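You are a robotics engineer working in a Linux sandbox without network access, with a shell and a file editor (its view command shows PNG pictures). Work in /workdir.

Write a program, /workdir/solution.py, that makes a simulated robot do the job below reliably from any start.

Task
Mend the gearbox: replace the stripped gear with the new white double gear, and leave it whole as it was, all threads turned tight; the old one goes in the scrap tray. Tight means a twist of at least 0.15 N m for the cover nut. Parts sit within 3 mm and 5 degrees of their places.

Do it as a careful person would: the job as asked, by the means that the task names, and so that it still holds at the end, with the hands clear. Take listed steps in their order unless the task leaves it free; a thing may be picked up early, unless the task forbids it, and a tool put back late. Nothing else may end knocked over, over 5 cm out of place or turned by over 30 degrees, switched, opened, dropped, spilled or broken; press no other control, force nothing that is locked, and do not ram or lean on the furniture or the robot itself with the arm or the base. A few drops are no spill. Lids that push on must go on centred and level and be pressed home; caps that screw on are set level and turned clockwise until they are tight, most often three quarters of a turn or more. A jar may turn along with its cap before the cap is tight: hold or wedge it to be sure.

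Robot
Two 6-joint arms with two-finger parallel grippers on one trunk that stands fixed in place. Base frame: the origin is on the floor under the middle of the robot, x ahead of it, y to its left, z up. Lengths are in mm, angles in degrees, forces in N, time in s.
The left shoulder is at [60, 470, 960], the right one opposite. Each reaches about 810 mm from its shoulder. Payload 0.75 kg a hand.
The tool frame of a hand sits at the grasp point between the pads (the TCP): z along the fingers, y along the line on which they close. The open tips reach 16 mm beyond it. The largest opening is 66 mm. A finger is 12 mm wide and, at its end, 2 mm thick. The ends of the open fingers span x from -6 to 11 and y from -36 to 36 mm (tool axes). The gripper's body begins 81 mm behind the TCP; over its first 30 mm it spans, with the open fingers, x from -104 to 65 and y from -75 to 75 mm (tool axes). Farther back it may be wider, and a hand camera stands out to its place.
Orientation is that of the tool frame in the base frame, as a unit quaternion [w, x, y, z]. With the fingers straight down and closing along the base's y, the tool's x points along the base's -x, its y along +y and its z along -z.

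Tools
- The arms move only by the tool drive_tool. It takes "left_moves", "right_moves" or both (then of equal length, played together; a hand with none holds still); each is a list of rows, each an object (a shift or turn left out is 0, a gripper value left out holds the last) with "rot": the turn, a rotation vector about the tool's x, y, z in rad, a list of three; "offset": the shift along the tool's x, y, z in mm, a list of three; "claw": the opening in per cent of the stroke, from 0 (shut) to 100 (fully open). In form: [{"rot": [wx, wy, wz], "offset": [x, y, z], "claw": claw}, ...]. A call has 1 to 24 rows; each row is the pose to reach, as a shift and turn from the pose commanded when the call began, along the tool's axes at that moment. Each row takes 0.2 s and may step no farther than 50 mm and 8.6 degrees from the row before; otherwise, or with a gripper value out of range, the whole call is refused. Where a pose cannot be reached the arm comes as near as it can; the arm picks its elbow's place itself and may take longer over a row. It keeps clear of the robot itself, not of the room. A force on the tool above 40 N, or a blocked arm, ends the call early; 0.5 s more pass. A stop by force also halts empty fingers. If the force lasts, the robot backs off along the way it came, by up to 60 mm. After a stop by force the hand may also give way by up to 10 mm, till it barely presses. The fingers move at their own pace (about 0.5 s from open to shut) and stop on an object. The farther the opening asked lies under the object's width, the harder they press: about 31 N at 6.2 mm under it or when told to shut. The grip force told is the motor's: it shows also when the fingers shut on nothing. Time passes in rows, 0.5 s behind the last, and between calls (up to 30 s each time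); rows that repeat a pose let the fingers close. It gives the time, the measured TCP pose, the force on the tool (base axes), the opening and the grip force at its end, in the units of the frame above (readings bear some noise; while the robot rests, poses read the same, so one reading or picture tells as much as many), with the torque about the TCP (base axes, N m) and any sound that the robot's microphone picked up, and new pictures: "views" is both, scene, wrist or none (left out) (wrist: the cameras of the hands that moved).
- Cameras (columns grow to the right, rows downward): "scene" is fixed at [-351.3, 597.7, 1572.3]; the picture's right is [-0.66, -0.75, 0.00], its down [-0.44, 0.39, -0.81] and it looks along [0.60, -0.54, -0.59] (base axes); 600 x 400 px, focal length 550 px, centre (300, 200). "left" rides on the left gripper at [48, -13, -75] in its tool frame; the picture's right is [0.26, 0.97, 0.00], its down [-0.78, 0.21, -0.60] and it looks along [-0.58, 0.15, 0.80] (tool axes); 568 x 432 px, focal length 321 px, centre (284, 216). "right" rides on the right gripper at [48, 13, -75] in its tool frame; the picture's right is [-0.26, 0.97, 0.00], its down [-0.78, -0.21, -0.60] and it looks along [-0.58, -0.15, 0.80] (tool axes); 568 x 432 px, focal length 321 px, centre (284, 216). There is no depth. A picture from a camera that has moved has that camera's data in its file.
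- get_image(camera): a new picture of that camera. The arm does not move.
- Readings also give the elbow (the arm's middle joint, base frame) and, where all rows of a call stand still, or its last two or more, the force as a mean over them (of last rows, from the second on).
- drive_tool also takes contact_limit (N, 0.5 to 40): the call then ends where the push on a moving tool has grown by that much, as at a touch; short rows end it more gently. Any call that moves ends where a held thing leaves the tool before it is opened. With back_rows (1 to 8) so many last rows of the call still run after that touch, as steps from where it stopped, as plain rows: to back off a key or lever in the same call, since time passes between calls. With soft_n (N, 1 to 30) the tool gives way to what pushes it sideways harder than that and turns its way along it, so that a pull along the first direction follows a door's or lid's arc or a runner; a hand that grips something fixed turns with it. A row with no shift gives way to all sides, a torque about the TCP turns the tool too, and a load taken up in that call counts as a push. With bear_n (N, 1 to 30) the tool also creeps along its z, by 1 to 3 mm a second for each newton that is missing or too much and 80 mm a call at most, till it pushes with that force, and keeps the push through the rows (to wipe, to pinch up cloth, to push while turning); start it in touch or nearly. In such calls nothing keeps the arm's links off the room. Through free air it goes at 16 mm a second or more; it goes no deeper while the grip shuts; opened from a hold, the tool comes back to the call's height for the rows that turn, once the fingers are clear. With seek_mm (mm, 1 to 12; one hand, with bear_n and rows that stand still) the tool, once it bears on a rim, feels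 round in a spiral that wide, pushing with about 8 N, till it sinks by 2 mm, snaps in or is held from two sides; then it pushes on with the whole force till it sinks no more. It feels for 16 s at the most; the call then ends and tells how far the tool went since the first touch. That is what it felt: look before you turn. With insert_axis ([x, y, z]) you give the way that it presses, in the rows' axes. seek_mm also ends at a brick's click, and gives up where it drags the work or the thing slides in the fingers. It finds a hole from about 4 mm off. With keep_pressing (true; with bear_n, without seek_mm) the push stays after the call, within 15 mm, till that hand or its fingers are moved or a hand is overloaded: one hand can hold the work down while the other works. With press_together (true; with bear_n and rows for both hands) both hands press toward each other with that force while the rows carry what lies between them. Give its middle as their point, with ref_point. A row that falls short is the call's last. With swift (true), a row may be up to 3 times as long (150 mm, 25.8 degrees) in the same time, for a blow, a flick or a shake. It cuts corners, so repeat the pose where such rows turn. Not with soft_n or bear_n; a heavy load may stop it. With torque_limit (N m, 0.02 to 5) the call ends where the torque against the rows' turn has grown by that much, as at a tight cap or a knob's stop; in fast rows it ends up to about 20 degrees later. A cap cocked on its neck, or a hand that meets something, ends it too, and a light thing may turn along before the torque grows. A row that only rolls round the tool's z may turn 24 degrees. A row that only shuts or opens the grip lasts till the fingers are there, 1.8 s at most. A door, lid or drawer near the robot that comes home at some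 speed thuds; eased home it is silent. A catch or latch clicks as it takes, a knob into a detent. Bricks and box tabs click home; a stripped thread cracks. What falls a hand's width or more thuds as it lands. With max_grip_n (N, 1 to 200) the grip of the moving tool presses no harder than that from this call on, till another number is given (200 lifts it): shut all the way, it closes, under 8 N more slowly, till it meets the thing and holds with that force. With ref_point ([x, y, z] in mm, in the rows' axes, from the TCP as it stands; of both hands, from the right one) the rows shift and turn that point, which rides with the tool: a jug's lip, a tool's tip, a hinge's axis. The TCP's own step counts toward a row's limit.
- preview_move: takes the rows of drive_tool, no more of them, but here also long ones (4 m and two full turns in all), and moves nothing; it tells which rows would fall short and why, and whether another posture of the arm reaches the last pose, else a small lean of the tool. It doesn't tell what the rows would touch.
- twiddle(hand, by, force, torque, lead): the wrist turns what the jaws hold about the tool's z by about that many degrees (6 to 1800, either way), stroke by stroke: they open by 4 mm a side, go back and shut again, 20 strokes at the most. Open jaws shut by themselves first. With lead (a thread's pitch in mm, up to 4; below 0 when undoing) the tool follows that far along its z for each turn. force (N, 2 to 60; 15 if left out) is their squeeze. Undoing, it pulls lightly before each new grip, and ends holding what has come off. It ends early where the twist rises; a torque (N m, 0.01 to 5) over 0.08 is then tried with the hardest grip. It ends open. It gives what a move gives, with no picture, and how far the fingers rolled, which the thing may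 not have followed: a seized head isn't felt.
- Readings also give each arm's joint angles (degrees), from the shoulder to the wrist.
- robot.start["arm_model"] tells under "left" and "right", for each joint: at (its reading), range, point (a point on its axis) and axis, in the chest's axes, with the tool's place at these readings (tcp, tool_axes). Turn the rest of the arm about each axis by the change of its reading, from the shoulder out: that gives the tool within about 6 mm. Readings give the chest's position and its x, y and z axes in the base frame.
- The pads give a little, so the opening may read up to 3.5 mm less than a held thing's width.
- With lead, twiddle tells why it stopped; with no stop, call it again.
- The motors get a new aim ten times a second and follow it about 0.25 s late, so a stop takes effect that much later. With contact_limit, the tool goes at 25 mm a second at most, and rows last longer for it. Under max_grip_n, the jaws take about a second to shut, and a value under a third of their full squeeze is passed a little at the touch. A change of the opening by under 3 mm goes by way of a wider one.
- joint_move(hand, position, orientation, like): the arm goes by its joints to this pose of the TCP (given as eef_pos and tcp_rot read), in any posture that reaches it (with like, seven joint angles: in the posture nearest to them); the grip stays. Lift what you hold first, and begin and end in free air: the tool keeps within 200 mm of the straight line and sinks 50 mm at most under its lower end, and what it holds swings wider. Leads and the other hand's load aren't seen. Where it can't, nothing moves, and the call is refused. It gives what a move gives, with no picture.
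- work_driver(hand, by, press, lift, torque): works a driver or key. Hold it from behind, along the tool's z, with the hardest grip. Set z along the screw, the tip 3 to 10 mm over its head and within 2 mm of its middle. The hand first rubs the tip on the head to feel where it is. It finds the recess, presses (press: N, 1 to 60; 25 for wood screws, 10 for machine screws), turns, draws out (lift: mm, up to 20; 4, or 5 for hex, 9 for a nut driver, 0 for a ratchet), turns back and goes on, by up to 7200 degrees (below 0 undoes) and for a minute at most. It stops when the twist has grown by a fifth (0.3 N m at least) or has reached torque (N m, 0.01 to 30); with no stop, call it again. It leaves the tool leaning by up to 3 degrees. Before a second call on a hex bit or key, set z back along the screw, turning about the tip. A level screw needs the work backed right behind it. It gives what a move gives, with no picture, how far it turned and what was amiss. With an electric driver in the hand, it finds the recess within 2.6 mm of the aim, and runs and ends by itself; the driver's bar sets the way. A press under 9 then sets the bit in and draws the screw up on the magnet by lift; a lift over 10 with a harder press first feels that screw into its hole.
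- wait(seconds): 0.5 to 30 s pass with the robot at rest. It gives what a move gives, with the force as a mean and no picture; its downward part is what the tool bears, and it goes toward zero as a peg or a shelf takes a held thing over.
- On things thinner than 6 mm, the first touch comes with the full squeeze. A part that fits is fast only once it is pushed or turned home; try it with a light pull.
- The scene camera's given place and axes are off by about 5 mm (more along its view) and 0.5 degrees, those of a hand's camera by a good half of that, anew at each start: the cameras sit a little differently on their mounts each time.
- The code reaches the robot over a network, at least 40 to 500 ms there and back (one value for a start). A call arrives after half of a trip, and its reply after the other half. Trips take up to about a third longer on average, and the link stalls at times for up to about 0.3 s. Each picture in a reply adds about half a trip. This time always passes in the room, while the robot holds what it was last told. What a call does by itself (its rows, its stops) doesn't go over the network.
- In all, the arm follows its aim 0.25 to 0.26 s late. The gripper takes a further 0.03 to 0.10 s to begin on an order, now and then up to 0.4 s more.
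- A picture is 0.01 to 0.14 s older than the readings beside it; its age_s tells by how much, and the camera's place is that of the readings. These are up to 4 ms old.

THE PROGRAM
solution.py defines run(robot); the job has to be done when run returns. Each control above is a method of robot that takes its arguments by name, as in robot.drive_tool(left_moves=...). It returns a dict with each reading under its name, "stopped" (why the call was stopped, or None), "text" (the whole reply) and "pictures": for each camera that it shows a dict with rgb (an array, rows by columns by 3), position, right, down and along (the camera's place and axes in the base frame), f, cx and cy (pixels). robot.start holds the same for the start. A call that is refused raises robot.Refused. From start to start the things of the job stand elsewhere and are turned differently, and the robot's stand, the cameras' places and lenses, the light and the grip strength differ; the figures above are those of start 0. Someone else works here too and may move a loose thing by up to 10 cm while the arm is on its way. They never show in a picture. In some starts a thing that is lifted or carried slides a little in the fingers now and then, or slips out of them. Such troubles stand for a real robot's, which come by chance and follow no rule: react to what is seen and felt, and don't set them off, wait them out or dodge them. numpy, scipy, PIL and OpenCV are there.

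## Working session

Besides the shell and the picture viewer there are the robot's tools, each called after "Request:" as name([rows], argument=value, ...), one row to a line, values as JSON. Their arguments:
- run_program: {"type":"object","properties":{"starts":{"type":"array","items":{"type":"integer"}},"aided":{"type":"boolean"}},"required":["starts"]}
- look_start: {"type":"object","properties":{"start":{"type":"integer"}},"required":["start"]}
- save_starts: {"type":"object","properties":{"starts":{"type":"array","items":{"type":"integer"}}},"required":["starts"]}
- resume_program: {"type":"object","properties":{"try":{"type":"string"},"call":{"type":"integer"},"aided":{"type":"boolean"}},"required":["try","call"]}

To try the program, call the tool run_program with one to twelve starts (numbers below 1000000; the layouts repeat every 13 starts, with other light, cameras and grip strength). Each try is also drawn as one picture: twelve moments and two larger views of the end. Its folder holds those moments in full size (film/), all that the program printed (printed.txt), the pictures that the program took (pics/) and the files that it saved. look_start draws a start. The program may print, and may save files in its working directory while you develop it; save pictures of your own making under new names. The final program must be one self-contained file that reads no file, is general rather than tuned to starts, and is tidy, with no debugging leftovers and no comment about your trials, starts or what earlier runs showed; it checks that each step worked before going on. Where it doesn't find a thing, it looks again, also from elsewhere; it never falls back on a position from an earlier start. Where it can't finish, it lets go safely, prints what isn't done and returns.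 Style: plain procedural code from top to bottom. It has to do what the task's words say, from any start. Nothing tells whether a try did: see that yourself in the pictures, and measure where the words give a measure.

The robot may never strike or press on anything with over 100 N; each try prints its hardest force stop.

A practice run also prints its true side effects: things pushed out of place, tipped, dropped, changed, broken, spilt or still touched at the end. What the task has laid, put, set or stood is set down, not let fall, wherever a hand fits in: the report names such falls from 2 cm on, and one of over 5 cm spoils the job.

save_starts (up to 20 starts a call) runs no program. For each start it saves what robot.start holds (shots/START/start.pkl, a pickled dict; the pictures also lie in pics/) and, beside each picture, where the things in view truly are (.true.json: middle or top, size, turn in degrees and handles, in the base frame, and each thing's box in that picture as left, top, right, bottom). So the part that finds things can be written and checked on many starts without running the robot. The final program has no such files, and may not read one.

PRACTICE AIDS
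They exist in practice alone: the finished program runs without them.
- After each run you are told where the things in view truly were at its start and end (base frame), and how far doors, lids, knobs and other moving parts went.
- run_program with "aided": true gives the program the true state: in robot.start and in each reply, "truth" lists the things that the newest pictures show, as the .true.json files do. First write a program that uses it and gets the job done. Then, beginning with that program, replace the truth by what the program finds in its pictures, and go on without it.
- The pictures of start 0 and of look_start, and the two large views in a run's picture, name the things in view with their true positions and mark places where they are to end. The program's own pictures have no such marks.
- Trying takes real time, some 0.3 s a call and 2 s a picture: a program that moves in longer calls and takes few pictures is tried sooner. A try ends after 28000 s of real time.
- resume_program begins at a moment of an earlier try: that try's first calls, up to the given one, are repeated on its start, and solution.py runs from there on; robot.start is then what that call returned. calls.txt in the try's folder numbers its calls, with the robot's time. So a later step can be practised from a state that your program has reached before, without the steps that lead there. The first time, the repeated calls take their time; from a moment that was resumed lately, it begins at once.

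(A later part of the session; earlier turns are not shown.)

```bash
cd /workdir; wc -l dev/{core,models,find,motion,see,job}.py; cat dev/job.py
```

```text
  241 dev/core.py
   90 dev/models.py
  132 dev/find.py
  282 dev/motion.py
  248 dev/see.py
  644 dev/job.py
 1637 total


# ---------------------------------------------------------------- taking and setting down

NUTS = ("left nut", "right nut")
THREAD = 6.0
STROKE = 330.0
ADVANCE = 0.91
TIGHT = 0.15
AJAR = 50


def seat(name, z=None):
    level = SEATS[name][1] + STATE["slack"].get(name, 0.0)
    return STATE["where"]["gearbox"] @ shift(SEATS[name][0], 0, level if z is None else z)


def entry(name):
    return SHAFT_TOP if name.endswith("gear") else STUD_TOP


def hover(name):
    return seat(name, entry(name) + 4.5)


def height(hand):
    return held_pose(hand)[2, 3] - STATE["where"]["gearbox"][2, 3]


def holder(name):
    return next((hand for hand in HANDS if STATE[hand]["holds"] == name), None)


def opening(name):
    return 100 if name == "cover" else AJAR


def grip_pose(hand, name, P, tilt, flip=0, aside=0):
    """The hand's pose for a part at P: on the hub of a gear, else low on its sides.
    aside shifts the grip along the cover (mm), or turns it round any other part (degrees)."""
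    tips = {"nut": 4.5, "cover": 2.5}.get(kind(name), HEIGHTS[kind(name)] - 10)
    z = tips + 5.5 * np.cos(np.radians(tilt)) + 6 * np.sin(np.radians(abs(tilt)))
    x, yaw = (aside, heading(P) + flip) if name == "cover" else (0, bearing(hand, P) + aside)
    return tool_pose(apply(P, [x, 0, z]), yaw, tilt, (3, 0, 10.5))


def choose_grip(name, *places, hands=HANDS):
    """The hand, and the least tilt, with which a part can be held at all of the places."""
    options = []
    for hand in hands:
        for flip in (0, 180) if name == "cover" else (0,):
            for tilt in range(0, 49, 2):
                poses = [grip_pose(hand, name, P, tilt, flip) for P in places]
                swing = max(abs(wrap(facing(T) - bearing(hand, T))) for T in poses)
                longest = max(stretch(hand, T) for T in poses)
                if longest <= REACH and swing < 150:
                    options.append((10 * tilt + 0.1 * longest + 0.2 * swing, hand, tilt, flip))
                    break
    return min(options)[1:] if options else None


def come_down(hand, name, goal, tolerance, claw=None, back=(55, 22)):
    """Approaches goal(), which follows what is seen of the named thing, and settles there.
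    An empty hand comes along its fingers, a full one from straight above."""
    def short(by):
        T = shift(z=by) @ goal() if STATE[hand]["holds"] else goal() @ shift(z=-by)
        return raised(hand, T, T[2, 3])

    make_room_for(hand)
    for _ in range(2):
        known = goal()
        travel(hand, short(back[0]), claw)
        expect(hand, name, FAR)
        if apart(known, goal()) < 10:
            break
    lower(hand, short(back[1]))
    expect(hand, name)
    lower(hand, goal())
    relax(hand)
    for _ in range(3):
        expect(hand, name)
        known = tool(hand)
        if settle(hand, goal(), *tolerance) and np.linalg.norm(known[:3, 3] - tool(hand)[:3, 3]) < 8:
            return
    raise Failed(f"the {hand} hand does not settle at the {name}")


def shut_on(hand, name):
    why = set_claw(hand, 0)
    size = {"nut": 21, "cover": 43}.get(kind(name), 17)
    if why or abs(width(hand) - size) > 2.5 + 1.5 * (name == "cover"):
        set_claw(hand, opening(name))
        lift(hand, 30)
        raise Failed(f"the fingers missed the {name}")


def take_hold(hand, name, P):
    shut_on(hand, name)
    grip = inv(tool(hand)) @ P
    grip[1, 3] = 0.0
    if name != "cover":
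        grip = grip @ spin(facing(tool(hand)) - heading(P))
    STATE[hand].update(holds=name, grip=grip)


def let_go(hand, name):
    STATE[hand]["holds"] = None
    relax(hand)
    set_claw(hand, opening(name))
    lift(hand, 35)


def placing(hand, P, swing=0.0):
    """The hand's pose that has the held part at P. With a round part it faces away from the shoulder, plus swing."""
    T = P @ inv(STATE[hand]["grip"])
    if STATE[hand]["holds"] == "cover":
        return T
    return about(P[:3, 3], spin(bearing(hand, P) + swing - facing(T))[:3, :3]) @ T


def touch_down(hand, P):
    """Lowers the held part from above P until it meets something, and tells whether it then stands at P."""
    goal = shift(z=-5 - 8 / stiffness(hand)) @ placing(hand, P)
    for limit in (8, 12, 16, 20):
        stopped = follow(hand, [aim_for(hand, goal)], pace=5, contact_limit=limit)
        touching, above = stopped or push(hand) > 3, held_pose(hand)[2, 3] - P[2, 3]
        if push(hand) > 5 or above < (2.5 if touching else -7):
            break
        if not stopped:
            goal = shift(z=-6) @ goal
    return touching and -7 < above < 9


def park(hand, next_hand=None):
    name = STATE[hand]["holds"]
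    make_room_for(hand)
    P = parking_place(hand, next_hand or hand)
    travel(hand, shift(z=35) @ placing(hand, P))
    look(hand)
    if not touch_down(hand, P):
        STATE["blocked"].append((name, P))
        lift(hand, 30)
        raise Failed(f"the {name} does not come to stand on the table")
    STATE["where"][name] = upright(held_pose(hand), TABLE)
    let_go(hand, name)
    check(hand, name)


def finger_room(hand, name, T):
    """How far the open fingers of a hand at T stay from the things beside the named part."""
    room = clearance(np.ones((len(MAP_X), len(MAP_Y)), np.uint8), name)
    spans = 0.33 * opening(name) + np.array([4, 12])
    return room_at(room, upright(T @ shift(z=12), 0), grid((0,), (*spans, *-spans))) * (stretch(hand, T) <= REACH)


def pick_up(name, hand, tilt, flip):
    def grip(aside):
        return grip_pose(hand, name, STATE["where"][name], tilt, flip, aside)

    margin = 3.0 * (name == "cover")
    choices = (0, -20, 20, -40, 40) if name == "cover" else (0, -30, 30, -60, 60, -90, 90)
    roomiest = max(choices, key=lambda aside: min(12, finger_room(hand, name, grip(aside))))
    come_down(hand, name, lambda: shift(z=margin) @ grip(roomiest),
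              (2.0, 2.2), opening(name))
    if margin:
        sink(hand, margin + 3)
    take_hold(hand, name, STATE["where"][name])
    del STATE["where"][name]
    lift(hand, 30)
    look(hand)


def fetch(name, target):
    """Gets a part into a hand that can take it to target(), setting it down nearer on the way if need be."""
    for _ in range(4):
        hand = holder(name)
        if hand and stretch(hand, placing(hand, target())) < REACH + 8:
            return hand
        nearest = min(HANDS, key=lambda h: stretch(h, grip_pose(h, name, target(), 0)))
        if hand:
            park(hand, nearest)
        if kind(name) == "nut":
            bring_within_reach()
        grip = choose_grip(name, STATE["where"][name], target())
        if not grip or grip[1] > (0 if kind(name) == "nut" else 48):
            grip = choose_grip(name, STATE["where"][name], hands=[nearest]) or choose_grip(name, STATE["where"][name])
        if not grip:
            break
        pick_up(name, *grip)
    raise Failed(f"the {name} lies out of reach")


def parking_place(hand, next_hand):
    """A clear place on the table for the held part, not far off and well within reach of the next hand.
    The nuts leave the widest spaces to the larger parts, and a gear, which can roll, keeps away from the edge."""
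    name, here = STATE[hand]["holds"], tool(hand)
    top = table_top()
    room, from_edge = clearance(bare_wood() & top, name), inside(top)
    outline = np.vstack([footprint(name), grid((0,), (-45, 45) if name == "cover" else (-22, 22))])
    to_box, offset, places = inv(STATE["where"]["gearbox"]), heading(held_pose(hand)) - facing(here), []
    for x, y in grid(np.arange(290, 640, 10), np.arange(-560, 561, 10)):
        place = shift(x, y, TABLE)
        u, v, _ = apply(to_box, place[:3, 3])
        from_box = np.hypot(max(0, abs(u) - STUD_X), v)
        if from_box < 85 or room_at(room, place) < 18 or distance(hand, place) < 260:
            continue
        merit = 0.4 * min(from_box, 120) - 0.12 * apart(place, here) - 0.25 * max(0, distance(next_hand, place) - 470)
        merit += 0.4 * min(room_at(from_edge, place), 130 if name.endswith("gear") else 45)
        for swing in range(-80, 81, 20) if name == "cover" else (0,):
            P = place @ spin(bearing(hand, place) + swing + offset)
            gap = room_at(room, P, outline)
            if gap >= 4:
                waste = 0.8 * gap * (kind(name) == "nut")
                places.append((merit + 20 * np.log(min(gap, 40)) - waste - 0.03 * abs(swing), P))
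    for _, P in sorted(places, key=lambda item: -item[0]):
        if stretch(hand, placing(hand, P)) < REACH - 15:
            return P
    raise Failed(f"there is no room on the table for the {name}")


# ---------------------------------------------------------------- sliding the gearbox

def stud_stretch(hand, box, name):
    return stretch(hand, grip_pose(hand, name, box @ shift(SEATS[name][0], 0, STUD_TOP + 4.5), 0))


def studs_stretch(box):
    return max(min(stud_stretch(hand, box, name) for hand in HANDS) for name in NUTS)


def nearer_place():
    """The clear place closest to the gearbox's own at which an upright hand reaches each stud."""
    room = clearance(table_top(), "gearbox")
    shifts = [(x, y, a) for x in range(-120, 21, 5) for y in range(-80, 81, 5) for a in range(-18, 19, 6)]
    for x, y, a in sorted(shifts, key=lambda s: np.hypot(s[0], s[1]) + 0.8 * abs(s[2])):
        P = shift(x, y) @ STATE["home"] @ spin(a)
        if room_at(room, P, footprint("gearbox")) > 12 and studs_stretch(P) < REACH - 10:
            return P
    raise Failed("there is no room to draw the gearbox nearer")


def slide_gearbox(destination):
    """Takes the gearbox by its cover and slides it over the table to destination()."""
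    grip = choose_grip("cover", seat("cover"), destination() @ shift(z=SEATS["cover"][1]))
    if not grip:
        raise Failed("the gearbox is out of reach")
    hand, tilt, flip = grip
    come_down(hand, "gearbox", lambda: grip_pose(hand, "cover", seat("cover"), tilt, flip), (3, 2.2), 100)
    box, goal = STATE["where"]["gearbox"], destination()
    shut_on(hand, "cover")
    in_hand = inv(upright(tool(hand), 0)) @ box
    for share in (1, 0.7, 0.7):
        rest = share * unstep(inv(box) @ upright(goal, box[2, 3]))
        follow(hand, [box @ step(rest) @ inv(box) @ STATE[hand]["aim"]], pace=5, turn_pace=2)
        box = STATE["where"]["gearbox"] = upright(tool(hand), 0) @ in_hand
        if apart(box, goal) < 6:
            break
    follow(hand, [aim_for(hand, shift(z=-2) @ tool(hand))])
    let_go(hand, "cover")
    check(hand, "gearbox")


def bring_within_reach():
    if studs_stretch(STATE["where"]["gearbox"]) > REACH:
        slide_gearbox(nearer_place)


def slide_back():
    for _ in range(3):
        off = inv(STATE["home"]) @ STATE["where"]["gearbox"]
        if apart(off, shift()) < 25 and abs(heading(off)) < 16:
            return
        slide_gearbox(lambda: STATE["home"])
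    raise Failed("the gearbox does not stay in its place")


# ---------------------------------------------------------------- the cover nuts

def round_nut(hand, name, yaw, pad=0.2):
    """The pose that has the pads round a nut on its stud, and their tips clear of the cover."""
    T = tool_pose(seat(name, COVER_TOP + 6.5 + 0.6 * STATE["slack"][name])[:3, 3], yaw, 0, (pad, 0, 16))
    if stretch(hand, T) > REACH + 10:
        raise Failed(f"the {name} is too far away")
    return T


def go_to_nut(name):
    bring_within_reach()
    hand = min(HANDS, key=lambda h: stud_stretch(h, STATE["where"]["gearbox"], name))
    way = bearing(hand, seat(name))
    yaw = way + wrap(heading(seat(name)) - way, 180)
    come_down(hand, "gearbox", lambda: round_nut(hand, name, yaw), (3, 2.2), AJAR)
    return hand


def new_grip(hand, name, at_roll, pad=0.2):
    """Opens, rolls back, centres the fingers on the nut as it is then seen and shuts them again."""
    send(hand, [(STILL, AJAR)] + rolling(at_roll - roll(hand), AJAR))
    view = look(hand)
    sight(hand, "gearbox", view=view)
    known = seat(name)
    T, share = best(fit_thing(view, name, known, (doubt, 0.8, 0.15, 0)) for doubt in (2.5, 6))
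    if share > 0.55:
        STATE["where"]["gearbox"] = shift(*(T - known)[:2, 3]) @ STATE["where"]["gearbox"]
    elif STATE["slack"][name] > THREAD - 2:
        STATE["fitted"].remove(name)
        STATE[hand]["lost"] = (name, upright(known, TABLE))
    if share <= 0.55 or not settle(hand, round_nut(hand, name, facing(tool(hand)), pad), 1.1, 2.5):
        leave_nut(hand)
        raise Failed(f"the fingers are not round the {name}")
    shut_on(hand, name)


def leave_nut(hand):
    relax(hand)
    send(hand, [(STILL, AJAR)] + rolling(-roll(hand), AJAR))
    lift(hand, 35)
    check(hand, "gearbox")


def unscrew(hand, name):
    """Turns a nut a little past the end of its thread and keeps hold of it."""
    for _ in range(int(np.ceil((THREAD + 0.3 - STATE["slack"][name]) / ADVANCE))):
        new_grip(hand, name, STROKE / 2)
        if not STATE["slack"][name]:
            press(hand, 10)
            send(hand, rolling(-40, pace=6))
            relax(hand)
        send(hand, rolling(-STROKE / 2 - roll(hand)))
        STATE["slack"][name] = min(THREAD, STATE["slack"][name] + ADVANCE)


def tighten(name):
    hand = go_to_nut(name)
    for _ in range(12):
        new_grip(hand, name, -STROKE / 2)
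        why = send(hand, rolling(STROKE, pace=23.9 if STATE["slack"][name] > 2 else 13.8), torque_limit=0.1)
        STATE["slack"][name] = max(0.0, STATE["slack"][name] - ADVANCE * (roll(hand) / STROKE + 0.5))
        if why and pull_tight(hand, name):
            break
    else:
        leave_nut(hand)
        raise Failed(f"the {name} does not come tight")
    leave_nut(hand)
    if STATE["slack"][name] > 2.5:
        remove(name)
        raise Failed(f"the {name} jammed before it was down")
    STATE["slack"][name] = 0.0


def pull_tight(hand, name):
    """Turns a nut slowly till it takes the full twist, and then somewhat farther. Tells whether it came to that.
    Up to the full twist the hand presses down, so that the gearbox stays put."""
    for _ in range(3):
        new_grip(hand, name, min(roll(hand), 80), 3.2)
        press(hand, 8)
        if not send(hand, rolling(60, pace=3), torque_limit=TIGHT):
            return False
        send(hand, rolling(18, pace=3))
        if twist(hand) > TIGHT + 0.06:
            break
    return True


# ---------------------------------------------------------------- taking off and putting on

def draw_off(hand, name):
    """Lifts the held part clear of its pin. One that takes the gearbox along is set back and let go."""
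    back, level = eased(hand, 0), height(hand)
    lift(hand, entry(name) - level + 12)
    stuck = push(hand) < -8
    if not stuck:
        if kind(name) == "nut":
            back = back @ spin(-roll(hand))
            send(hand, rolling(-roll(hand)))
        view = look(hand)
        box, share = fit_thing(view, "gearbox", STATE["where"]["gearbox"], LOOSE)
        if share <= 0.55 or (inv(box) @ held_pose(hand))[2, 3] > entry(name):
            return check(hand, "gearbox", view)
    follow(hand, [back], pace=5)
    STATE["fitted"].add(name)
    if kind(name) == "nut":
        STATE["slack"][name] = THREAD - 1.5 * ADVANCE
    elif level > SEATS[name][1] + 2.5:
        STATE["slack"][name] = level - SEATS[name][1]
    let_go(hand, name)
    raise Failed(f"the {name} has not come free")


def take_off(name, onward=None):
    """Lifts a part off the gearbox, in a grip that also suits the place where it goes next."""
    if kind(name) == "nut":
        hand = go_to_nut(name)
        unscrew(hand, name)
    else:
        grip = choose_grip(name, seat(name), *([] if onward is None else [onward])) or choose_grip(name, seat(name))
        if not grip:
            raise Failed(f"the {name} is out of reach")
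        hand, tilt, flip = grip
        come_down(hand, "gearbox", lambda: grip_pose(hand, name, seat(name), tilt, flip), (1.8, 2.2), opening(name))
    take_hold(hand, name, seat(name))
    STATE["fitted"].remove(name)
    if kind(name) != "nut":
        STATE["slack"].pop(name, None)
    draw_off(hand, name)
    return hand


def twisted(hand, angle):
    """The aim, turned about the held part's own axis."""
    aim = STATE[hand]["aim"]
    return about(held_pose(hand)[:3, 3] - tool(hand)[:3, 3] + aim[:3, 3], spin(angle)[:3, :3]) @ aim


def press_on(hand, turns=(0,), rest=2, **options):
    """Bears down on the held part while turning it to each of the angles."""
    down = -STATE[hand]["aim"][2, :3]
    follow(hand, [twisted(hand, angle) for angle in turns], rest=rest, bear_n=5, insert_axis=down.tolist(), **options)


def centre_again(hand, name, point, angle=0):
    """Takes the load off a part that sticks, brings that point of the tool over its pin and turns it on a little."""
    follow(hand, [eased(hand, 0.9 * play(hand))])
    nudge(hand, seat(name)[:3, 3] - apply(tool(hand), point), 0)
    follow(hand, [twisted(hand, angle)])
    poise(hand)


def work_home(hand, name):
    """Presses the held part down its pins, feeling for their tips and for the gaps between teeth."""
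    home, before = SEATS[name][1], np.inf
    pinch = apply(STATE[hand]["grip"], [0, 0, HEIGHTS[name] - 5])
    poise(hand)
    press_on(hand, rest=int((entry(name) - home) / 3) + 5)
    for tries_left in range(11, -1, -1):
        sight(hand, "gearbox")
        level, miss = height(hand), apart(held_pose(hand), seat(name))
        if miss > 6 or level < home + 2.2 or not tries_left:
            return miss <= 6 and level < home + 2.2
        if level > entry(name) - 3:
            if miss > 1.5:
                centre_again(hand, name, STATE[hand]["grip"][:3, 3])
            press_on(hand, seek_mm=4)
        elif name == "cover":
            press_on(hand, (1.5, -1.5, 0), turn_pace=0.5)
        else:
            if level > before - 2 or slant(held_pose(hand)) > 3.5:
                centre_again(hand, name, pinch, 5)
            press_on(hand, (10, -10, 0), turn_pace=3)
        before = level


def holds_fast(hand):
    """Pulls lightly on the held part and tells whether it stays put or takes up the gearbox's weight."""
    level = tool(hand)[2, 3]
    follow(hand, [eased(hand, 0.6 * play(hand))])
    for _ in range(16):
        follow(hand, [shift(z=2.5) @ STATE[hand]["aim"]])
        rise = tool(hand)[2, 3] - level
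        if push(hand) < -8 or rise > 9:
            break
    fast = push(hand) < -6.5 or rise < 6
    if fast and rise > 1.5:
        follow(hand, [eased(hand, -rise)], pace=8)
    return fast


def start_thread(hand, name):
    """Sets the held nut on its stud and turns it on a little. Tells whether the thread has caught."""
    poise(hand)
    press_on(hand, rest=6)
    sight(hand, "gearbox")
    miss = apart(held_pose(hand), seat(name))
    if miss > 2:
        centre_again(hand, name, STATE[hand]["grip"][:3, 3])
    if miss > 1.5 or height(hand) > STUD_TOP - 1:
        press_on(hand, seek_mm=4)
    press(hand, 4)
    if roll(hand) > 10:
        follow(hand, [twisted(hand, angle) for angle in np.linspace(0, roll(hand) - 10, 5)[1:]])
    follow(hand, [twisted(hand, -angle) for angle in range(15, 151, 15)], torque_limit=TIGHT)
    return holds_fast(hand)


def best_swing(hand, name):
    """The held part hides least of the gearbox where the camera looks across it."""
    across = wrap(heading(seat(name)) + 90 - bearing(hand, seat(name)), 180)
    for swing in np.linspace(np.clip(across, -60, 60), 0, 7):
        if stretch(hand, placing(hand, hover(name), swing)) < REACH + 2:
            break
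    return swing


def put_on(name):
    hand = fetch(name, lambda: hover(name))
    swing = best_swing(hand, name)
    come_down(hand, "gearbox", lambda: placing(hand, hover(name), swing), (0.8, 2.5, 0.4 if name == "cover" else 10),
              back=(42, 18))
    if not (start_thread if kind(name) == "nut" else work_home)(hand, name):
        draw_off(hand, name)
        park(hand)
        raise Failed(f"the {name} did not go on")
    if kind(name) == "nut":
        STATE["slack"][name] = THREAD - 0.3
    STATE["fitted"].add(name)
    let_go(hand, name)
    check(hand, "gearbox")


def remove(name):
    hand = take_off(name) if name in STATE["fitted"] else holder(name)
    if hand:
        park(hand)
    else:
        visit(min(HANDS, key=lambda h: distance(h, STATE["where"][name])), name)


def scrap(name):
    def floor():
        return upright(STATE["where"]["tray"], TABLE + 4)

    if name in STATE["fitted"]:
        take_off(name, floor())
    hand = fetch(name, floor)
    visit(hand, "tray")
    hand = fetch(name, floor)
    travel(hand, shift(z=40) @ placing(hand, floor()))
    look(hand)
    if not touch_down(hand, floor()):
        lift(hand, 30)
        raise Failed(f"the {name} does not stand in the tray")
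    STATE["where"][name] = upright(held_pose(hand), TABLE + 4)
    let_go(hand, name)
    visit(hand, "tray")
    check(hand, name)
    if apart(STATE["where"][name], floor()) > 32:
        raise Failed(f"the {name} is not in the tray")


def refit(name):
    if name in STATE["fitted"] and kind(name) != "nut" and name in STATE["slack"]:
        take_off(name)
    if name not in STATE["fitted"]:
        put_on(name)
    if kind(name) == "nut":
        tighten(name)


def find_on_gearbox(hand, name):
    """The pose of a part that has slipped down its pin or perches on top of it, or None."""
    view = view_from_above(hand, seat(name), 190)
    sight(hand, "gearbox", FAR, view)
    guesses = [seat(name, z) for z in np.arange(SEATS[name][1], entry(name) + 1, 4)]
    fits = [fit_thing(view, name, P, (1, 1.5, 1, 1)) for P in guesses]
    if best(fits)[1] < 0.7:
        angles = np.radians(np.arange(-45, 46, 15)) if name.endswith("gear") else (0,)
        guesses = [guesses[-1] @ frame(R=turn([x, y, 0])) for x, y in grid(angles, angles) if np.hypot(x, y) < 0.9]
        fits += [fit_thing(view, name, P, (4, 4, 5, 3)) for P in guesses]
    T, share = best(fits)
    return T if share > 0.6 and (kind(name) == "nut" or has_its_colour(view, name, T)) else None


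def grasp_askew(name):
    """Takes hold of a part that perches on the gearbox, with the pads as flat on its sides as the arms allow."""
    def pose(hand, *grip):
        return grip_pose(hand, name, STATE["where"][name], *grip)

    def misfit(option):
        T = pose(*option)
        x, y, _ = (inv(T) @ STATE["where"][name])[:3, 2]
        swing = abs(wrap(facing(T) - bearing(option[0], T)))
        return 3 * abs(y) + abs(x) + swing / 400 + 9 * (swing > 150 or stretch(option[0], T) > REACH)

    ways = [(0, 0), (180, 0)] if name == "cover" else [(0, aside) for aside in range(-150, 151, 10)]
    choice = min(((hand, tilt, *way) for hand in HANDS for tilt in range(-20, 41, 5) for way in ways), key=misfit)
    come_down(choice[0], name, lambda: pose(*choice), (2, 2.2), opening(name))
    take_hold(choice[0], name, STATE["where"].pop(name))
    return choice[0]


def recover(hand):
    """Finds the part that has slipped out of the hand: on the table, back on its pin, or askew on top of that."""
    name, last = STATE[hand]["lost"]
    lift(hand, 30)
    P = find_on_gearbox(hand, name) if apart(last, seat(name)) < 30 else None
    STATE["where"][name] = last if P is None else P
    if P is None:
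        search(hand, name)
    elif slant(P) < 6 and apart(P, seat(name)) < 4:
        above = STATE["where"].pop(name)[2, 3] - seat(name, SEATS[name][1])[2, 3]
        STATE["fitted"].add(name)
        if kind(name) != "nut" and above > 2.5:
            STATE["slack"][name] = above
    else:
        taker = grasp_askew(name)
        STATE[hand]["lost"] = None
        lift(taker, 35)
        look(taker)
    STATE[hand]["lost"] = None


def attempt(action, *arguments):
    """Does a step, beginning it anew from how things then are whenever something goes wrong."""
    for tries_left in range(4, -1, -1):
        try:
            for hand in HANDS:
                if STATE[hand]["lost"] and action != withdraw:
                    recover(hand)
            return action(*arguments)
        except Failed as trouble:
            if not tries_left:
                raise
            print("Once more:", trouble)


def withdraw(hand):
    """Sets down what the hand holds and takes the hand out of the way."""
    if STATE[hand]["holds"]:
        park(hand)
    if width(hand) < 30:
        relax(hand)
        set_claw(hand, AJAR)
    retire(hand)


def run(robot):
    STATE.update(robot=robot, reply=robot.start, where={}, views=[], blocked=[],
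                 slack=dict.fromkeys(NUTS, 0.0), fitted={*NUTS, "cover", "blue gear", "stripped gear"})
    set_up_arms(robot.start)
    steps = [(remove, name) for name in (*NUTS, "cover", "blue gear")] + [(scrap, "stripped gear")]
    steps += [(refit, name) for name in ("white gear", "blue gear", "cover", *NUTS[::-1])] + [(slide_back,)]
    try:
        survey()
        while steps:
            attempt(*steps[0])
            steps.pop(0)
    except Failed as trouble:
        print("Stopped:", trouble)
        print("Not done:", "; ".join(" ".join((action.__name__, *names)) for action, *names in steps))
    for hand in sorted(HANDS, key=lambda h: tool(h)[2, 3]):
        try:
            attempt(withdraw, hand)
        except Failed as trouble:
            print(f"The {hand} hand is not clear:", trouble)
```

```bash
cd /workdir; grep -n '!!!!!\|=====\|-----' runs/031_start125/trace.txt | cut -c1-200; cat runs/031_start125/printed.txt | tail; ls runs/031_start125; echo; grep -n '!!!!!\|=====\|-----' runs/031_start116/trace.txt | cut -c1-200; cat runs/031_start116/printed.txt | tail
```

```text
29:===== remove left nut
100:===== remove right nut
165:===== remove cover
196:===== remove blue gear
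214:===== scrap stripped gear
239:===== refit white gear
288:===== refit blue gear
330:===== refit cover
349:!!!!! Once more: the cover slipped out of the hand ['co 0.87']
350:----- recover cover [ 423.1 -102.1  720. ]
395:===== refit right nut
490:===== refit left nut
618:===== slide_back
620:===== withdraw left
623:===== withdraw right
Once more: the cover slipped out of the hand
calls.txt
film
film.png
log.pkl
pics
printed.txt
solution.py
trace.txt

29:===== remove left nut
104:===== remove right nut
170:===== remove cover
190:===== remove blue gear
208:===== scrap stripped gear
230:===== refit white gear
276:===== refit blue gear
312:===== refit cover
344:===== refit right nut
461:===== refit left nut
478:!!!!! Once more: the gearbox is not where it was []
573:===== slide_back
575:===== withdraw left
578:===== withdraw right
Once more: the gearbox is not where it was
```

```bash
cd /workdir; cat dev/see.py dev/motion.py
```

```text
# ---------------------------------------------------------------- keeping track of things
# A spread is the doubt about a pose: sideways and in height (mm), in tilt and in turn (degrees).

NEAR, FAR, LOOSE = (2.0, 1.2, 0.15, 1.2), (5, 2.5, 0.15, 3), (3, 5, 2.5, 2)


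def place_view(hand, view):
    if hand:
        view["tool"] = corrected(hand, view["read"])
        view["pose"] = view["tool"] @ STATE[hand]["mount"]
    return view


def look(hand):
    """A picture from a hand with the fingers and what they hold masked. It also shows how that sits in the hand."""
    arm = STATE[hand]
    view = make_view(STATE["robot"].get_image(camera=hand)["pictures"][hand])
    view["read"] = view["pose"] @ inv(arm["told mount"])
    place_view(hand, view)
    for finger in (1, -1):
        hide(view, apply(view["tool"], finger_points(width(hand), finger)))
    name = arm["holds"]
    if name:
        for spread in ((1.5, 0.7, 0.4 if kind(name) == "nut" else 1.0, 0.7), (3, 3, 4, 2)):
            T, share = fit_thing(view, name, view["tool"] @ arm["grip"], spread)
            if share > 0.6:
                arm["grip"] = inv(view["tool"]) @ T
                break
        hide_part(view, name, view["tool"] @ arm["grip"])
    return view


def look_at_scene():
    return make_view(STATE["robot"].get_image(camera="scene")["pictures"]["scene"])


def record(name, T, view):
    """Notes where a thing is. Unless it perches on the gearbox, it stands upright at a known height,
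    and a gross error in depth is taken out along the view."""
    level = PLATE if name == "gearbox" else TABLE
    z = np.clip(T[2, 3], level - 6, level + 6)
    ray = T[:3, 3] - view["pose"][:3, 3]
    STATE["where"][name] = T if T[2, 3] > level + 60 else upright(frame(ray * (z - T[2, 3]) / ray[2]) @ T, z)


def sight(hand, name, spread=NEAR, view=None):
    """Looks at a thing that should be in view and tells whether it was."""
    view, known = view or look(hand), STATE["where"][name]
    T, share = fit_thing(view, name, known, spread)
    if share < 0.6 and spread == NEAR:
        T, share = best([(T, share), fit_thing(view, name, known, FAR)])
    if name.endswith("gear") and not has_its_colour(view, name, T):
        share = 0.0
    if share < 0.65 and name != "gearbox":
        found = locate(view, name, known[:3, 3], 120, 0.65)
        T, share = (found[1], 1.0) if found else (T, share)
    if share > 0.5:
        record(name, T, view)
    return share > 0.5


def viewpoint(hand, P, far):
    """A pose that has the place in view from that far, to one side of whatever the hand holds."""
    pad = (48 - 0.3 * far, -0.42 * far * side(hand) * bool(STATE[hand]["holds"]), 0.95 * far - 75)
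    for tilt in range(0, 41, 5):
        T = tool_pose(np.maximum(P[:3, 3], [270, -999, 0]), bearing(hand, P), tilt, pad)
        if stretch(hand, T) < REACH - 10:
            break
    return T


def view_from_above(hand, P, far):
    make_room_for(hand)
    travel(hand, viewpoint(hand, P, far), None if STATE[hand]["holds"] else 100)
    return look(hand)


def search(hand, name):
    """Looks for a thing that is not where it was, from above that place and from around it."""
    last = STATE["where"][name]
    for x, y, within in ((0, 0, 190), (-70, 0, 190), (90, 0, 190), (0, 140, 190), (0, -140, 190), (-70, 0, 500)):
        view = view_from_above(hand, shift(x, y) @ last, 300)
        found = locate(view, name, last[:3, 3], within)
        hint = not found and kind(name) != "nut" and locate(look_at_scene(), name, last[:3, 3], within)
        if hint:
            view = view_from_above(hand, hint[1], 300)
            found = locate(view, name, hint[1][:3, 3], 120)
        if found:
            return record(name, found[1], view)
    raise Failed(f"the {name} is nowhere to be seen")


def check(hand, name, view=None):
    """Looks at a thing that the hand has just left."""
    if not sight(hand, name, FAR, view):
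        search(hand, name)


def visit(hand, name):
    """Takes a good look at a thing from above, following it if it has gone elsewhere."""
    for _ in range(3):
        known = STATE["where"][name]
        if not sight(hand, name, FAR, view_from_above(hand, known, 270)):
            search(hand, name)
        elif apart(known, STATE["where"][name]) < 35:
            return
    raise Failed(f"there is no good view of the {name}")


def expect(hand, name, spread=NEAR):
    """Like sight, but if someone has moved the thing, it is searched for and the step has to begin anew."""
    known = STATE["where"][name]
    in_view = sight(hand, name, spread)
    if not in_view:
        lift(hand, 30)
        search(hand, name)
    moved = apart(known, STATE["where"][name])
    if name == "gearbox" and moved > 20:
        STATE["home"] = upright(STATE["where"][name] @ inv(known) @ STATE["home"], PLATE)
    if not in_view or moved > (45 if spread == FAR else 8):
        raise Failed(f"the {name} is not where it was")


def calibrate(hand):
    """The gearbox stands level at a known height, so close views of it tell how the arm's readings are off."""
    arm, leans, known = STATE[hand], [], STATE["where"]["gearbox"]
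    for far in (200, 165, 190, 230, 175, 210, 160, 180):
        box = STATE["where"]["gearbox"]
        view = view_from_above(hand, shift(z=35) @ box, far)
        found = locate(view, "gearbox", box[:3, 3], 120, 0.55, 2.5)
        if not found:
            search(hand, "gearbox")
            continue
        guesses = [found[1] @ frame(R=turn([tilt, 0, 0])) for tilt in np.radians([-3.5, 0, 3.5])]
        T = best(fit_thing(view, "gearbox", guess, LOOSE) for guess in guesses)[0]
        lean = np.cross(T[:3, 2], [0, 0, 1])
        leans.append(arm["lean"] + apply(spin(-bearing(hand, view["tool"])), lean))
        agreeing = [other for other in leans if np.degrees(np.linalg.norm(other - leans[-1])) < 0.5 + 0.2 * len(leans)]
        arm["lean"] = np.mean(agreeing, 0)
        if len(agreeing) > 0.5 * max(2, len(leans)):
            T = about(view["tool"][:3, 3], turn(lean)) @ T
            place = known if apart(known, T) < 28 else T
            arm["offset"] = np.r_[place[:2, 3], PLATE] - T[:3, 3]
            STATE["where"]["gearbox"] = upright(frame(arm["offset"]) @ T, PLATE)
            return
    raise Failed(f"the {hand} hand's pictures of the gearbox do not agree")


def find_on_table(name, tilt=0.5):
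    """Searches the survey's pictures. The scene camera's place for a thing sets the frame for the arms."""
    found = [(locate(place_view(hand, view), name, (450, 0), 420, tilt=tilt if hand else 0.5), hand, view)
             for hand, view in STATE["views"]]
    found = sorted(((*item, hand, view) for item, hand, view in found if item), key=lambda item: -item[0])
    for _, T, _, view in sorted(found, key=lambda item: name == "gearbox" and item[2] is not None):
        if apart(T, found[0][1]) < 60:
            record(name, T, view)
            return True
    return False


def survey():
    """Finds the gearbox, the new gear and the tray, and keeps the pictures as a map of the table."""
    for x, y in ((280, 200), (380, 120), (300, 330)):
        for hand in sorted(HANDS, key=lambda h: tool(h)[1, 3] * side(h)):
            for tilt in (20, 0):
                follow(hand, [aim_for(hand, tool_pose([x, side(hand) * y, 1040], 0, tilt))], claw=100)
                STATE["views"].append((hand, look(hand)))
            retire(hand)
        STATE["views"].append((None, look_at_scene()))
        if "gearbox" not in STATE["where"]:
            if not find_on_table("gearbox", 2.0):
                continue
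            for hand in HANDS[::-1]:
                calibrate(hand)
            STATE["home"] = STATE["where"]["gearbox"]
        if all([name in STATE["where"] or find_on_table(name) for name in ("white gear", "tray")]):
            return
        for hand in HANDS:
            retire(hand)
    raise Failed("could not find the gearbox, the white gear and the tray")


# ---------------------------------------------------------------- room on the table

MAP_X, MAP_Y, CELL = np.arange(120.0, 700, 4), np.arange(-640.0, 640, 4), 4.0


def footprint(name):
    half = {"gearbox": (88, 36), "tray": (50, 60), "cover": (88, 22)}.get(name)
    if half:
        return grid(np.linspace(-half[0], half[0], 9), np.linspace(-half[1], half[1], 3))
    return ring(0, 11 if kind(name) == "nut" else 28, 12)


def cells(P, points):
    return np.rint((points @ P[:2, :2].T + P[:2, 3] - [MAP_X[0], MAP_Y[0]]) / CELL).astype(np.int32)


def leads(view):
    """Marks the thin dark or red lines that run over the wood."""
    patch = np.ones((7, 7), np.uint8)
    darker = cv2.morphologyEx(np.log(view["rgb"][..., 1] + 12), cv2.MORPH_BLACKHAT, patch)
    on_wood = cv2.morphologyEx(colour_map(view, "wood"), cv2.MORPH_CLOSE, patch)
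    lines = (darker > 0.2) & (cv2.erode(on_wood, patch) > 0.4)
    return cv2.dilate(lines.astype(np.uint8), patch[:3, :3])


def bare_wood():
    bare, crossed = np.zeros((2, len(MAP_X), len(MAP_Y)), np.uint8)
    for hand, view in STATE["views"]:
        wood, seen = from_above(place_view(hand, view), colour_map(view, "wood"), MAP_X, MAP_Y, TABLE)
        bare |= cv2.erode(((wood > 0.4) & seen).astype(np.uint8), np.ones((3, 3), np.uint8))
        if hand:
            crossed |= (from_above(view, leads(view), MAP_X, MAP_Y, TABLE)[0] > 0.3) & seen
    return cv2.morphologyEx(bare, cv2.MORPH_CLOSE, np.ones((2, 2), np.uint8)) & (1 - crossed)


def table_top():
    """The hull of what is clearly wood in all the hands' pictures of it, less a border that may be the table's side."""
    top, shown, doubtful = np.zeros((3, len(MAP_X), len(MAP_Y)), np.uint8)
    for hand, view in STATE["views"]:
        if hand:
            wood, seen = from_above(place_view(hand, view), colour_map(view, "deep wood"), MAP_X, MAP_Y, TABLE)
            shown |= seen
            doubtful |= seen & (wood < 0.5)
    wide = cv2.morphologyEx(shown - doubtful, cv2.MORPH_OPEN, np.ones((5, 5), np.uint8))
    cv2.fillConvexPoly(top, cv2.convexHull(cv2.findNonZero(wide)), 1)
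    return cv2.erode(top, cv2.getStructuringElement(cv2.MORPH_ELLIPSE, (11, 11)))


def inside(area):
    """For each cell, the distance to the nearest one outside the area."""
    return CELL * cv2.distanceTransform(np.pad(area, 1), cv2.DIST_L2, 5)[1:-1, 1:-1]


def clearance(free, ignored):
    """For each cell, the distance to the nearest one that is not free or lies under a known thing."""
    free = free.copy()
    for name, P in [item for item in STATE["where"].items() if item[0] != ignored] + STATE["blocked"]:
        cv2.fillConvexPoly(free, cv2.convexHull(cells(P, footprint(name))[:, ::-1].copy()), 0)
    return inside(free)


def room_at(room, P, points=((0.0, 0.0),)):
    i, j = np.clip(cells(P, np.array(points)), 0, np.array(room.shape) - 1).T
    return room[i, j].min()


# ---------------------------------------------------------------- moving the arms
# Poses are given in a level world frame. Each arm keeps how its true pose differs from the one it reads (offset,
# lean), the pose it was last told in its own terms (aim), and how far that lies from it on the way down (lag).

HANDS = ("left", "right")
REACH = 586.0
HIGH = 915.0
WRIST = (0.0, 0.0, -200.0)
STILL = np.zeros(6)


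class Failed(Exception):
    pass


def set_up_arms(start):
    chest = frame(start["chest position"], np.array(start["chest axes"]).T)
    for hand in HANDS:
        read = read_pose(start, hand)
        view = make_view(start["pictures"][hand])
        fingers = fit(view, read, lambda eye: finger_edges(start[hand + "_width"]), (3, 3, 3, 0.1, 0.1, 0.1))[0]
        STATE[hand] = {"aim": read, "lag": STILL, "offset": np.zeros(3), "lean": np.zeros(3),
                       "holds": None, "lost": None, "adrift": False,
                       "told mount": inv(read) @ view["pose"], "mount": inv(fingers) @ view["pose"],
                       "shoulder": apply(chest, start["arm_model"][hand]["point"][1])}


def side(hand):
    return 1 if hand == "left" else -1


def bearing(hand, P):
    out = P[:2, 3] - STATE[hand]["shoulder"][:2]
    return np.degrees(np.arctan2(out[1], out[0]))


def distance(hand, P):
    return apart(P, frame(STATE[hand]["shoulder"]))


def corrected(hand, T, way=1):
    """Takes a pose from the arm's own terms into the world's, or with way = -1 back."""
    lean = apply(spin(bearing(hand, T)), STATE[hand]["lean"])
    return frame(T[:3, 3] + way * STATE[hand]["offset"], turn(way * lean) @ T[:3, :3])


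def tool(hand):
    return corrected(hand, read_pose(STATE["reply"], hand))


def held_pose(hand):
    return tool(hand) @ STATE[hand]["grip"]


def width(hand):
    return STATE["reply"][hand + "_width"]


def push(hand):
    return STATE["reply"][hand + "_wrist_force"][2]


def twist(hand):
    return STATE["reply"][hand + "_torque"][2]


def roll(hand):
    return -side(hand) * STATE["reply"][hand + "_joint angles"][6]


def facing(T):
    """The direction in which a hand's camera looks, seen from above."""
    return np.degrees(np.arctan2(-T[0, 1], T[1, 1]))


def slant(T):
    return np.degrees(np.arccos(min(1.0, abs(T[2, 2]))))


def tool_pose(point, yaw, tilt=0.0, pad=(0, 0, 0)):
    """The pose that has the tool's point pad at the point, facing yaw, with the fingers leaning that way by tilt."""
    return frame(point) @ spin(yaw) @ frame(R=turn([0, -np.radians(tilt), 0]) @ DOWN) @ inv(frame(pad))


def stretch(hand, T):
    return np.linalg.norm(apply(corrected(hand, T, -1), WRIST) - STATE[hand]["shoulder"])


def raised(hand, T, z):
    """The pose at that height, drawn toward the shoulder as far as the arm's length demands."""
    T = shift(z=z - T[2, 3]) @ T
    back = frame(apply(spin(bearing(hand, T)), [-2, 0, 0]))
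    while stretch(hand, T) > REACH + 8:
        T = back @ T
    return T


def send(hand, rows, **options):
    """Plays rows of (step, claw) and tells why they ended early, if they did."""
    arm = STATE[hand]
    moves = [{"offset": x[:3].tolist(), "rot": x[3:].tolist(), **({} if claw is None else {"claw": claw})}
             for x, claw in rows]
    try:
        reply = STATE["reply"] = STATE["robot"].drive_tool(**{hand + "_moves": moves}, **options)
    except STATE["robot"].Refused as refusal:
        raise Failed(f"a move was refused: {refusal}")
    why = reply["stopped"] or ("out of reach" if "out of reach" in reply["text"] else None)
    read = read_pose(reply, hand)
    if why or "now the measured one" in reply["text"]:
        arm.update(aim=read, adrift=False)
    else:
        arm["aim"] = arm["aim"] @ step(rows[-1][0])
        if "bear_n" in options:
            arm["aim"][2, 3] = read[2, 3] + arm["lag"][2] - options["bear_n"] / stiffness(hand)
            arm["adrift"] = True
    name = arm["holds"]
    if name and width(hand) < 12:
        arm.update(holds=None, lost=(name, upright(held_pose(hand), TABLE)))
        raise Failed(f"the {name} slipped out of the hand")
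    return why


def follow(hand, aims, claw=None, pace=35.0, turn_pace=8.0, rest=0, **options):
    path, a = [], STATE[hand]["aim"]
    for b in aims:
        x = unstep(inv(a) @ b)
        count = int(np.ceil(max(1, np.linalg.norm(x[:3]) / pace, np.degrees(np.linalg.norm(x[3:])) / turn_pace)))
        path += [a @ step(x * (k + 1) / count) for k in range(count)]
        a = b
    path += [a] * rest
    for k in range(0, len(path), 24):
        why = send(hand, [(unstep(inv(STATE[hand]["aim"]) @ T), claw) for T in path[k:k + 24]], **options)
        if why:
            return why
    return None


def aim_for(hand, goal):
    T, lag = corrected(hand, goal, -1), STATE[hand]["lag"]
    return frame(T[:3, 3] + lag[:3], turn(lag[3:]) @ T[:3, :3])


def descend(hand, *goals, **options):
    """Goes through the goals, the last leg leading down, and notes by how much the arm trails."""
    why = follow(hand, [aim_for(hand, goal) for goal in goals], **options)
    if why:
        raise Failed(f"the {hand} arm could not go on: {why}")
    arm, read, too_low = STATE[hand], read_pose(STATE["reply"], hand), goals[-1][2, 3] - tool(hand)[2, 3]
    if push(hand) < 6:
        arm["lag"] = np.r_[arm["aim"][:3, 3] - read[:3, 3], turn_vector(arm["aim"][:3, :3] @ read[:3, :3].T)]
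    elif too_low > 0:
        arm["lag"] = arm["lag"] + [0, 0, too_low + (push(hand) - 3) / stiffness(hand), 0, 0, 0]


def play(hand):
    """How far the aim must rise, after a way down, before the shoulder's friction lets the hand follow."""
    return 0.05 * distance(hand, tool(hand))


def stiffness(hand):
    return 1.3 * (560 / distance(hand, tool(hand))) ** 2


def trail(hand):
    return STATE[hand]["aim"][2, 3] - read_pose(STATE["reply"], hand)[2, 3]


def eased(hand, above):
    """The aim, turned about the shoulder till it is that far above where the hand would begin to sink.
    The shoulder is the softest joint, so this changes the hand's push and leaves the other joints as they are."""
    arm = STATE[hand]
    depth = trail(hand) - arm["lag"][2] - above
    axis = apply(spin(bearing(hand, arm["aim"])), [0, 1, 0])
    return about(arm["shoulder"], turn(axis * depth / distance(hand, arm["aim"]))) @ arm["aim"]


def relax(hand):
    follow(hand, [eased(hand, 0.45 * play(hand))])


def poise(hand):
    """Takes up the shoulder's play gently, so that the hand is on the point of sinking."""
    follow(hand, [eased(hand, 0)], pace=3)


def press(hand, force):
    follow(hand, [eased(hand, -force / stiffness(hand))], pace=8)


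def sink(hand, depth):
    """Lets the hand down a little, or till it touches, and takes the strain off the arm."""
    level = tool(hand)[2, 3] - depth
    for _ in range(3):
        follow(hand, [eased(hand, 0.8 * (level - tool(hand)[2, 3]))], pace=8)
        if push(hand) > 6:
            break
        STATE[hand]["lag"] = np.r_[STATE[hand]["lag"][:2], trail(hand), STATE[hand]["lag"][3:]]
        if tool(hand)[2, 3] < level + max(1.2, 0.3 * depth):
            break
    relax(hand)


def lift(hand, height):
    here, taut = tool(hand), eased(hand, play(hand))
    follow(hand, [taut, frame(raised(hand, here, here[2, 3] + height)[:3, 3] - here[:3, 3]) @ taut], pace=10)


def nudge(hand, miss, swing):
    """Shifts the fingertips a little by the wrist, which follows small commands far better than the arm does."""
    aim = STATE[hand]["aim"]
    bend = turn(np.cross(aim[:3, 2], [miss[0], miss[1], 0]) / -WRIST[2])
    follow(hand, [about(apply(aim, WRIST), bend) @ aim @ spin(-swing)])


def lower(hand, goal):
    """Comes down to a goal nearby, from farther up if need be, so that the joints' friction acts the same way."""
    room = tool(hand)[2, 3] - goal[2, 3]
    if room < 10:
        lift(hand, 22 - room)
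    descend(hand, goal, pace=15)


def settle(hand, goal, across, up, round_by=10.0):
    """Brings the hand to rest within so many millimetres and degrees of the goal, and tells whether that worked."""
    for leeway in (1, 1, 1, 1, 1.3, 1.3, 1.6, 1.6, 2, 2):
        here = tool(hand)
        miss, swing = goal[:3, 3] - here[:3, 3], wrap(facing(goal) - facing(here))
        askew = np.degrees(np.linalg.norm(np.cross(goal[:3, 2], here[:3, 2])))
        if miss[2] < -6 and push(hand) > 12:
            lift(hand, 30)
            raise Failed(f"something is in the way of the {hand} hand")
        if not -9 < miss[2] < up * leeway or np.hypot(*miss[:2]) > 6 * leeway or askew > 2 * leeway or push(hand) > 8:
            lower(hand, goal)
            relax(hand)
        elif miss[2] < -up * leeway:
            sink(hand, -miss[2])
        elif np.hypot(*miss[:2]) > across * leeway or abs(swing) > round_by * leeway:
            nudge(hand, miss, swing if abs(swing) > round_by else 0)
        else:
            return True
    return False


def regain_aim(hand):
    """Bearing down shifts the commanded pose by an untold amount. A stop in free air sets it to where the hand is."""
    if STATE[hand]["adrift"]:
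        follow(hand, [shift(z=-15) @ STATE[hand]["aim"]], pace=5, contact_limit=0.5)
        STATE[hand]["adrift"] = False


def travel(hand, goal, claw=None):
    """Goes up, across and down to a goal in free air."""
    regain_aim(hand)
    here = tool(hand)
    swing = wrap(facing(goal) - bearing(hand, goal)) + roll(hand) + bearing(hand, goal) - bearing(hand, here)
    z = max(goal[2, 3] + 45, HIGH * (apart(here, goal) > 15 or abs(swing) > 140))
    way = [raised(hand, here, max(z, here[2, 3])), raised(hand, goal, z)]
    if abs(swing) > 140:
        middle = frame((way[0][:3, 3] + way[1][:3, 3]) / 2, (spin(swing / 2) @ way[0])[:3, :3])
        way.insert(1, raised(hand, middle, z))
    descend(hand, *way, raised(hand, goal, goal[2, 3]), claw=claw)


def set_claw(hand, claw):
    return send(hand, [(STILL, claw)])


def rolling(angle, claw=None, pace=23.9):
    count = max(1, int(np.ceil(abs(angle) / pace)))
    return [(np.r_[0, 0, 0, 0, 0, np.radians(angle) * (k + 1) / count], claw) for k in range(count)]


def retire(hand):
    rest = tool_pose(STATE[hand]["shoulder"] * [1, 0.85, 1] + [210, 0, 40], 0)
    if np.linalg.norm(tool(hand)[:3, 3] - rest[:3, 3]) > 50:
        travel(hand, rest)


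def make_room_for(hand):
    retire("left" if hand == "right" else "right")
```

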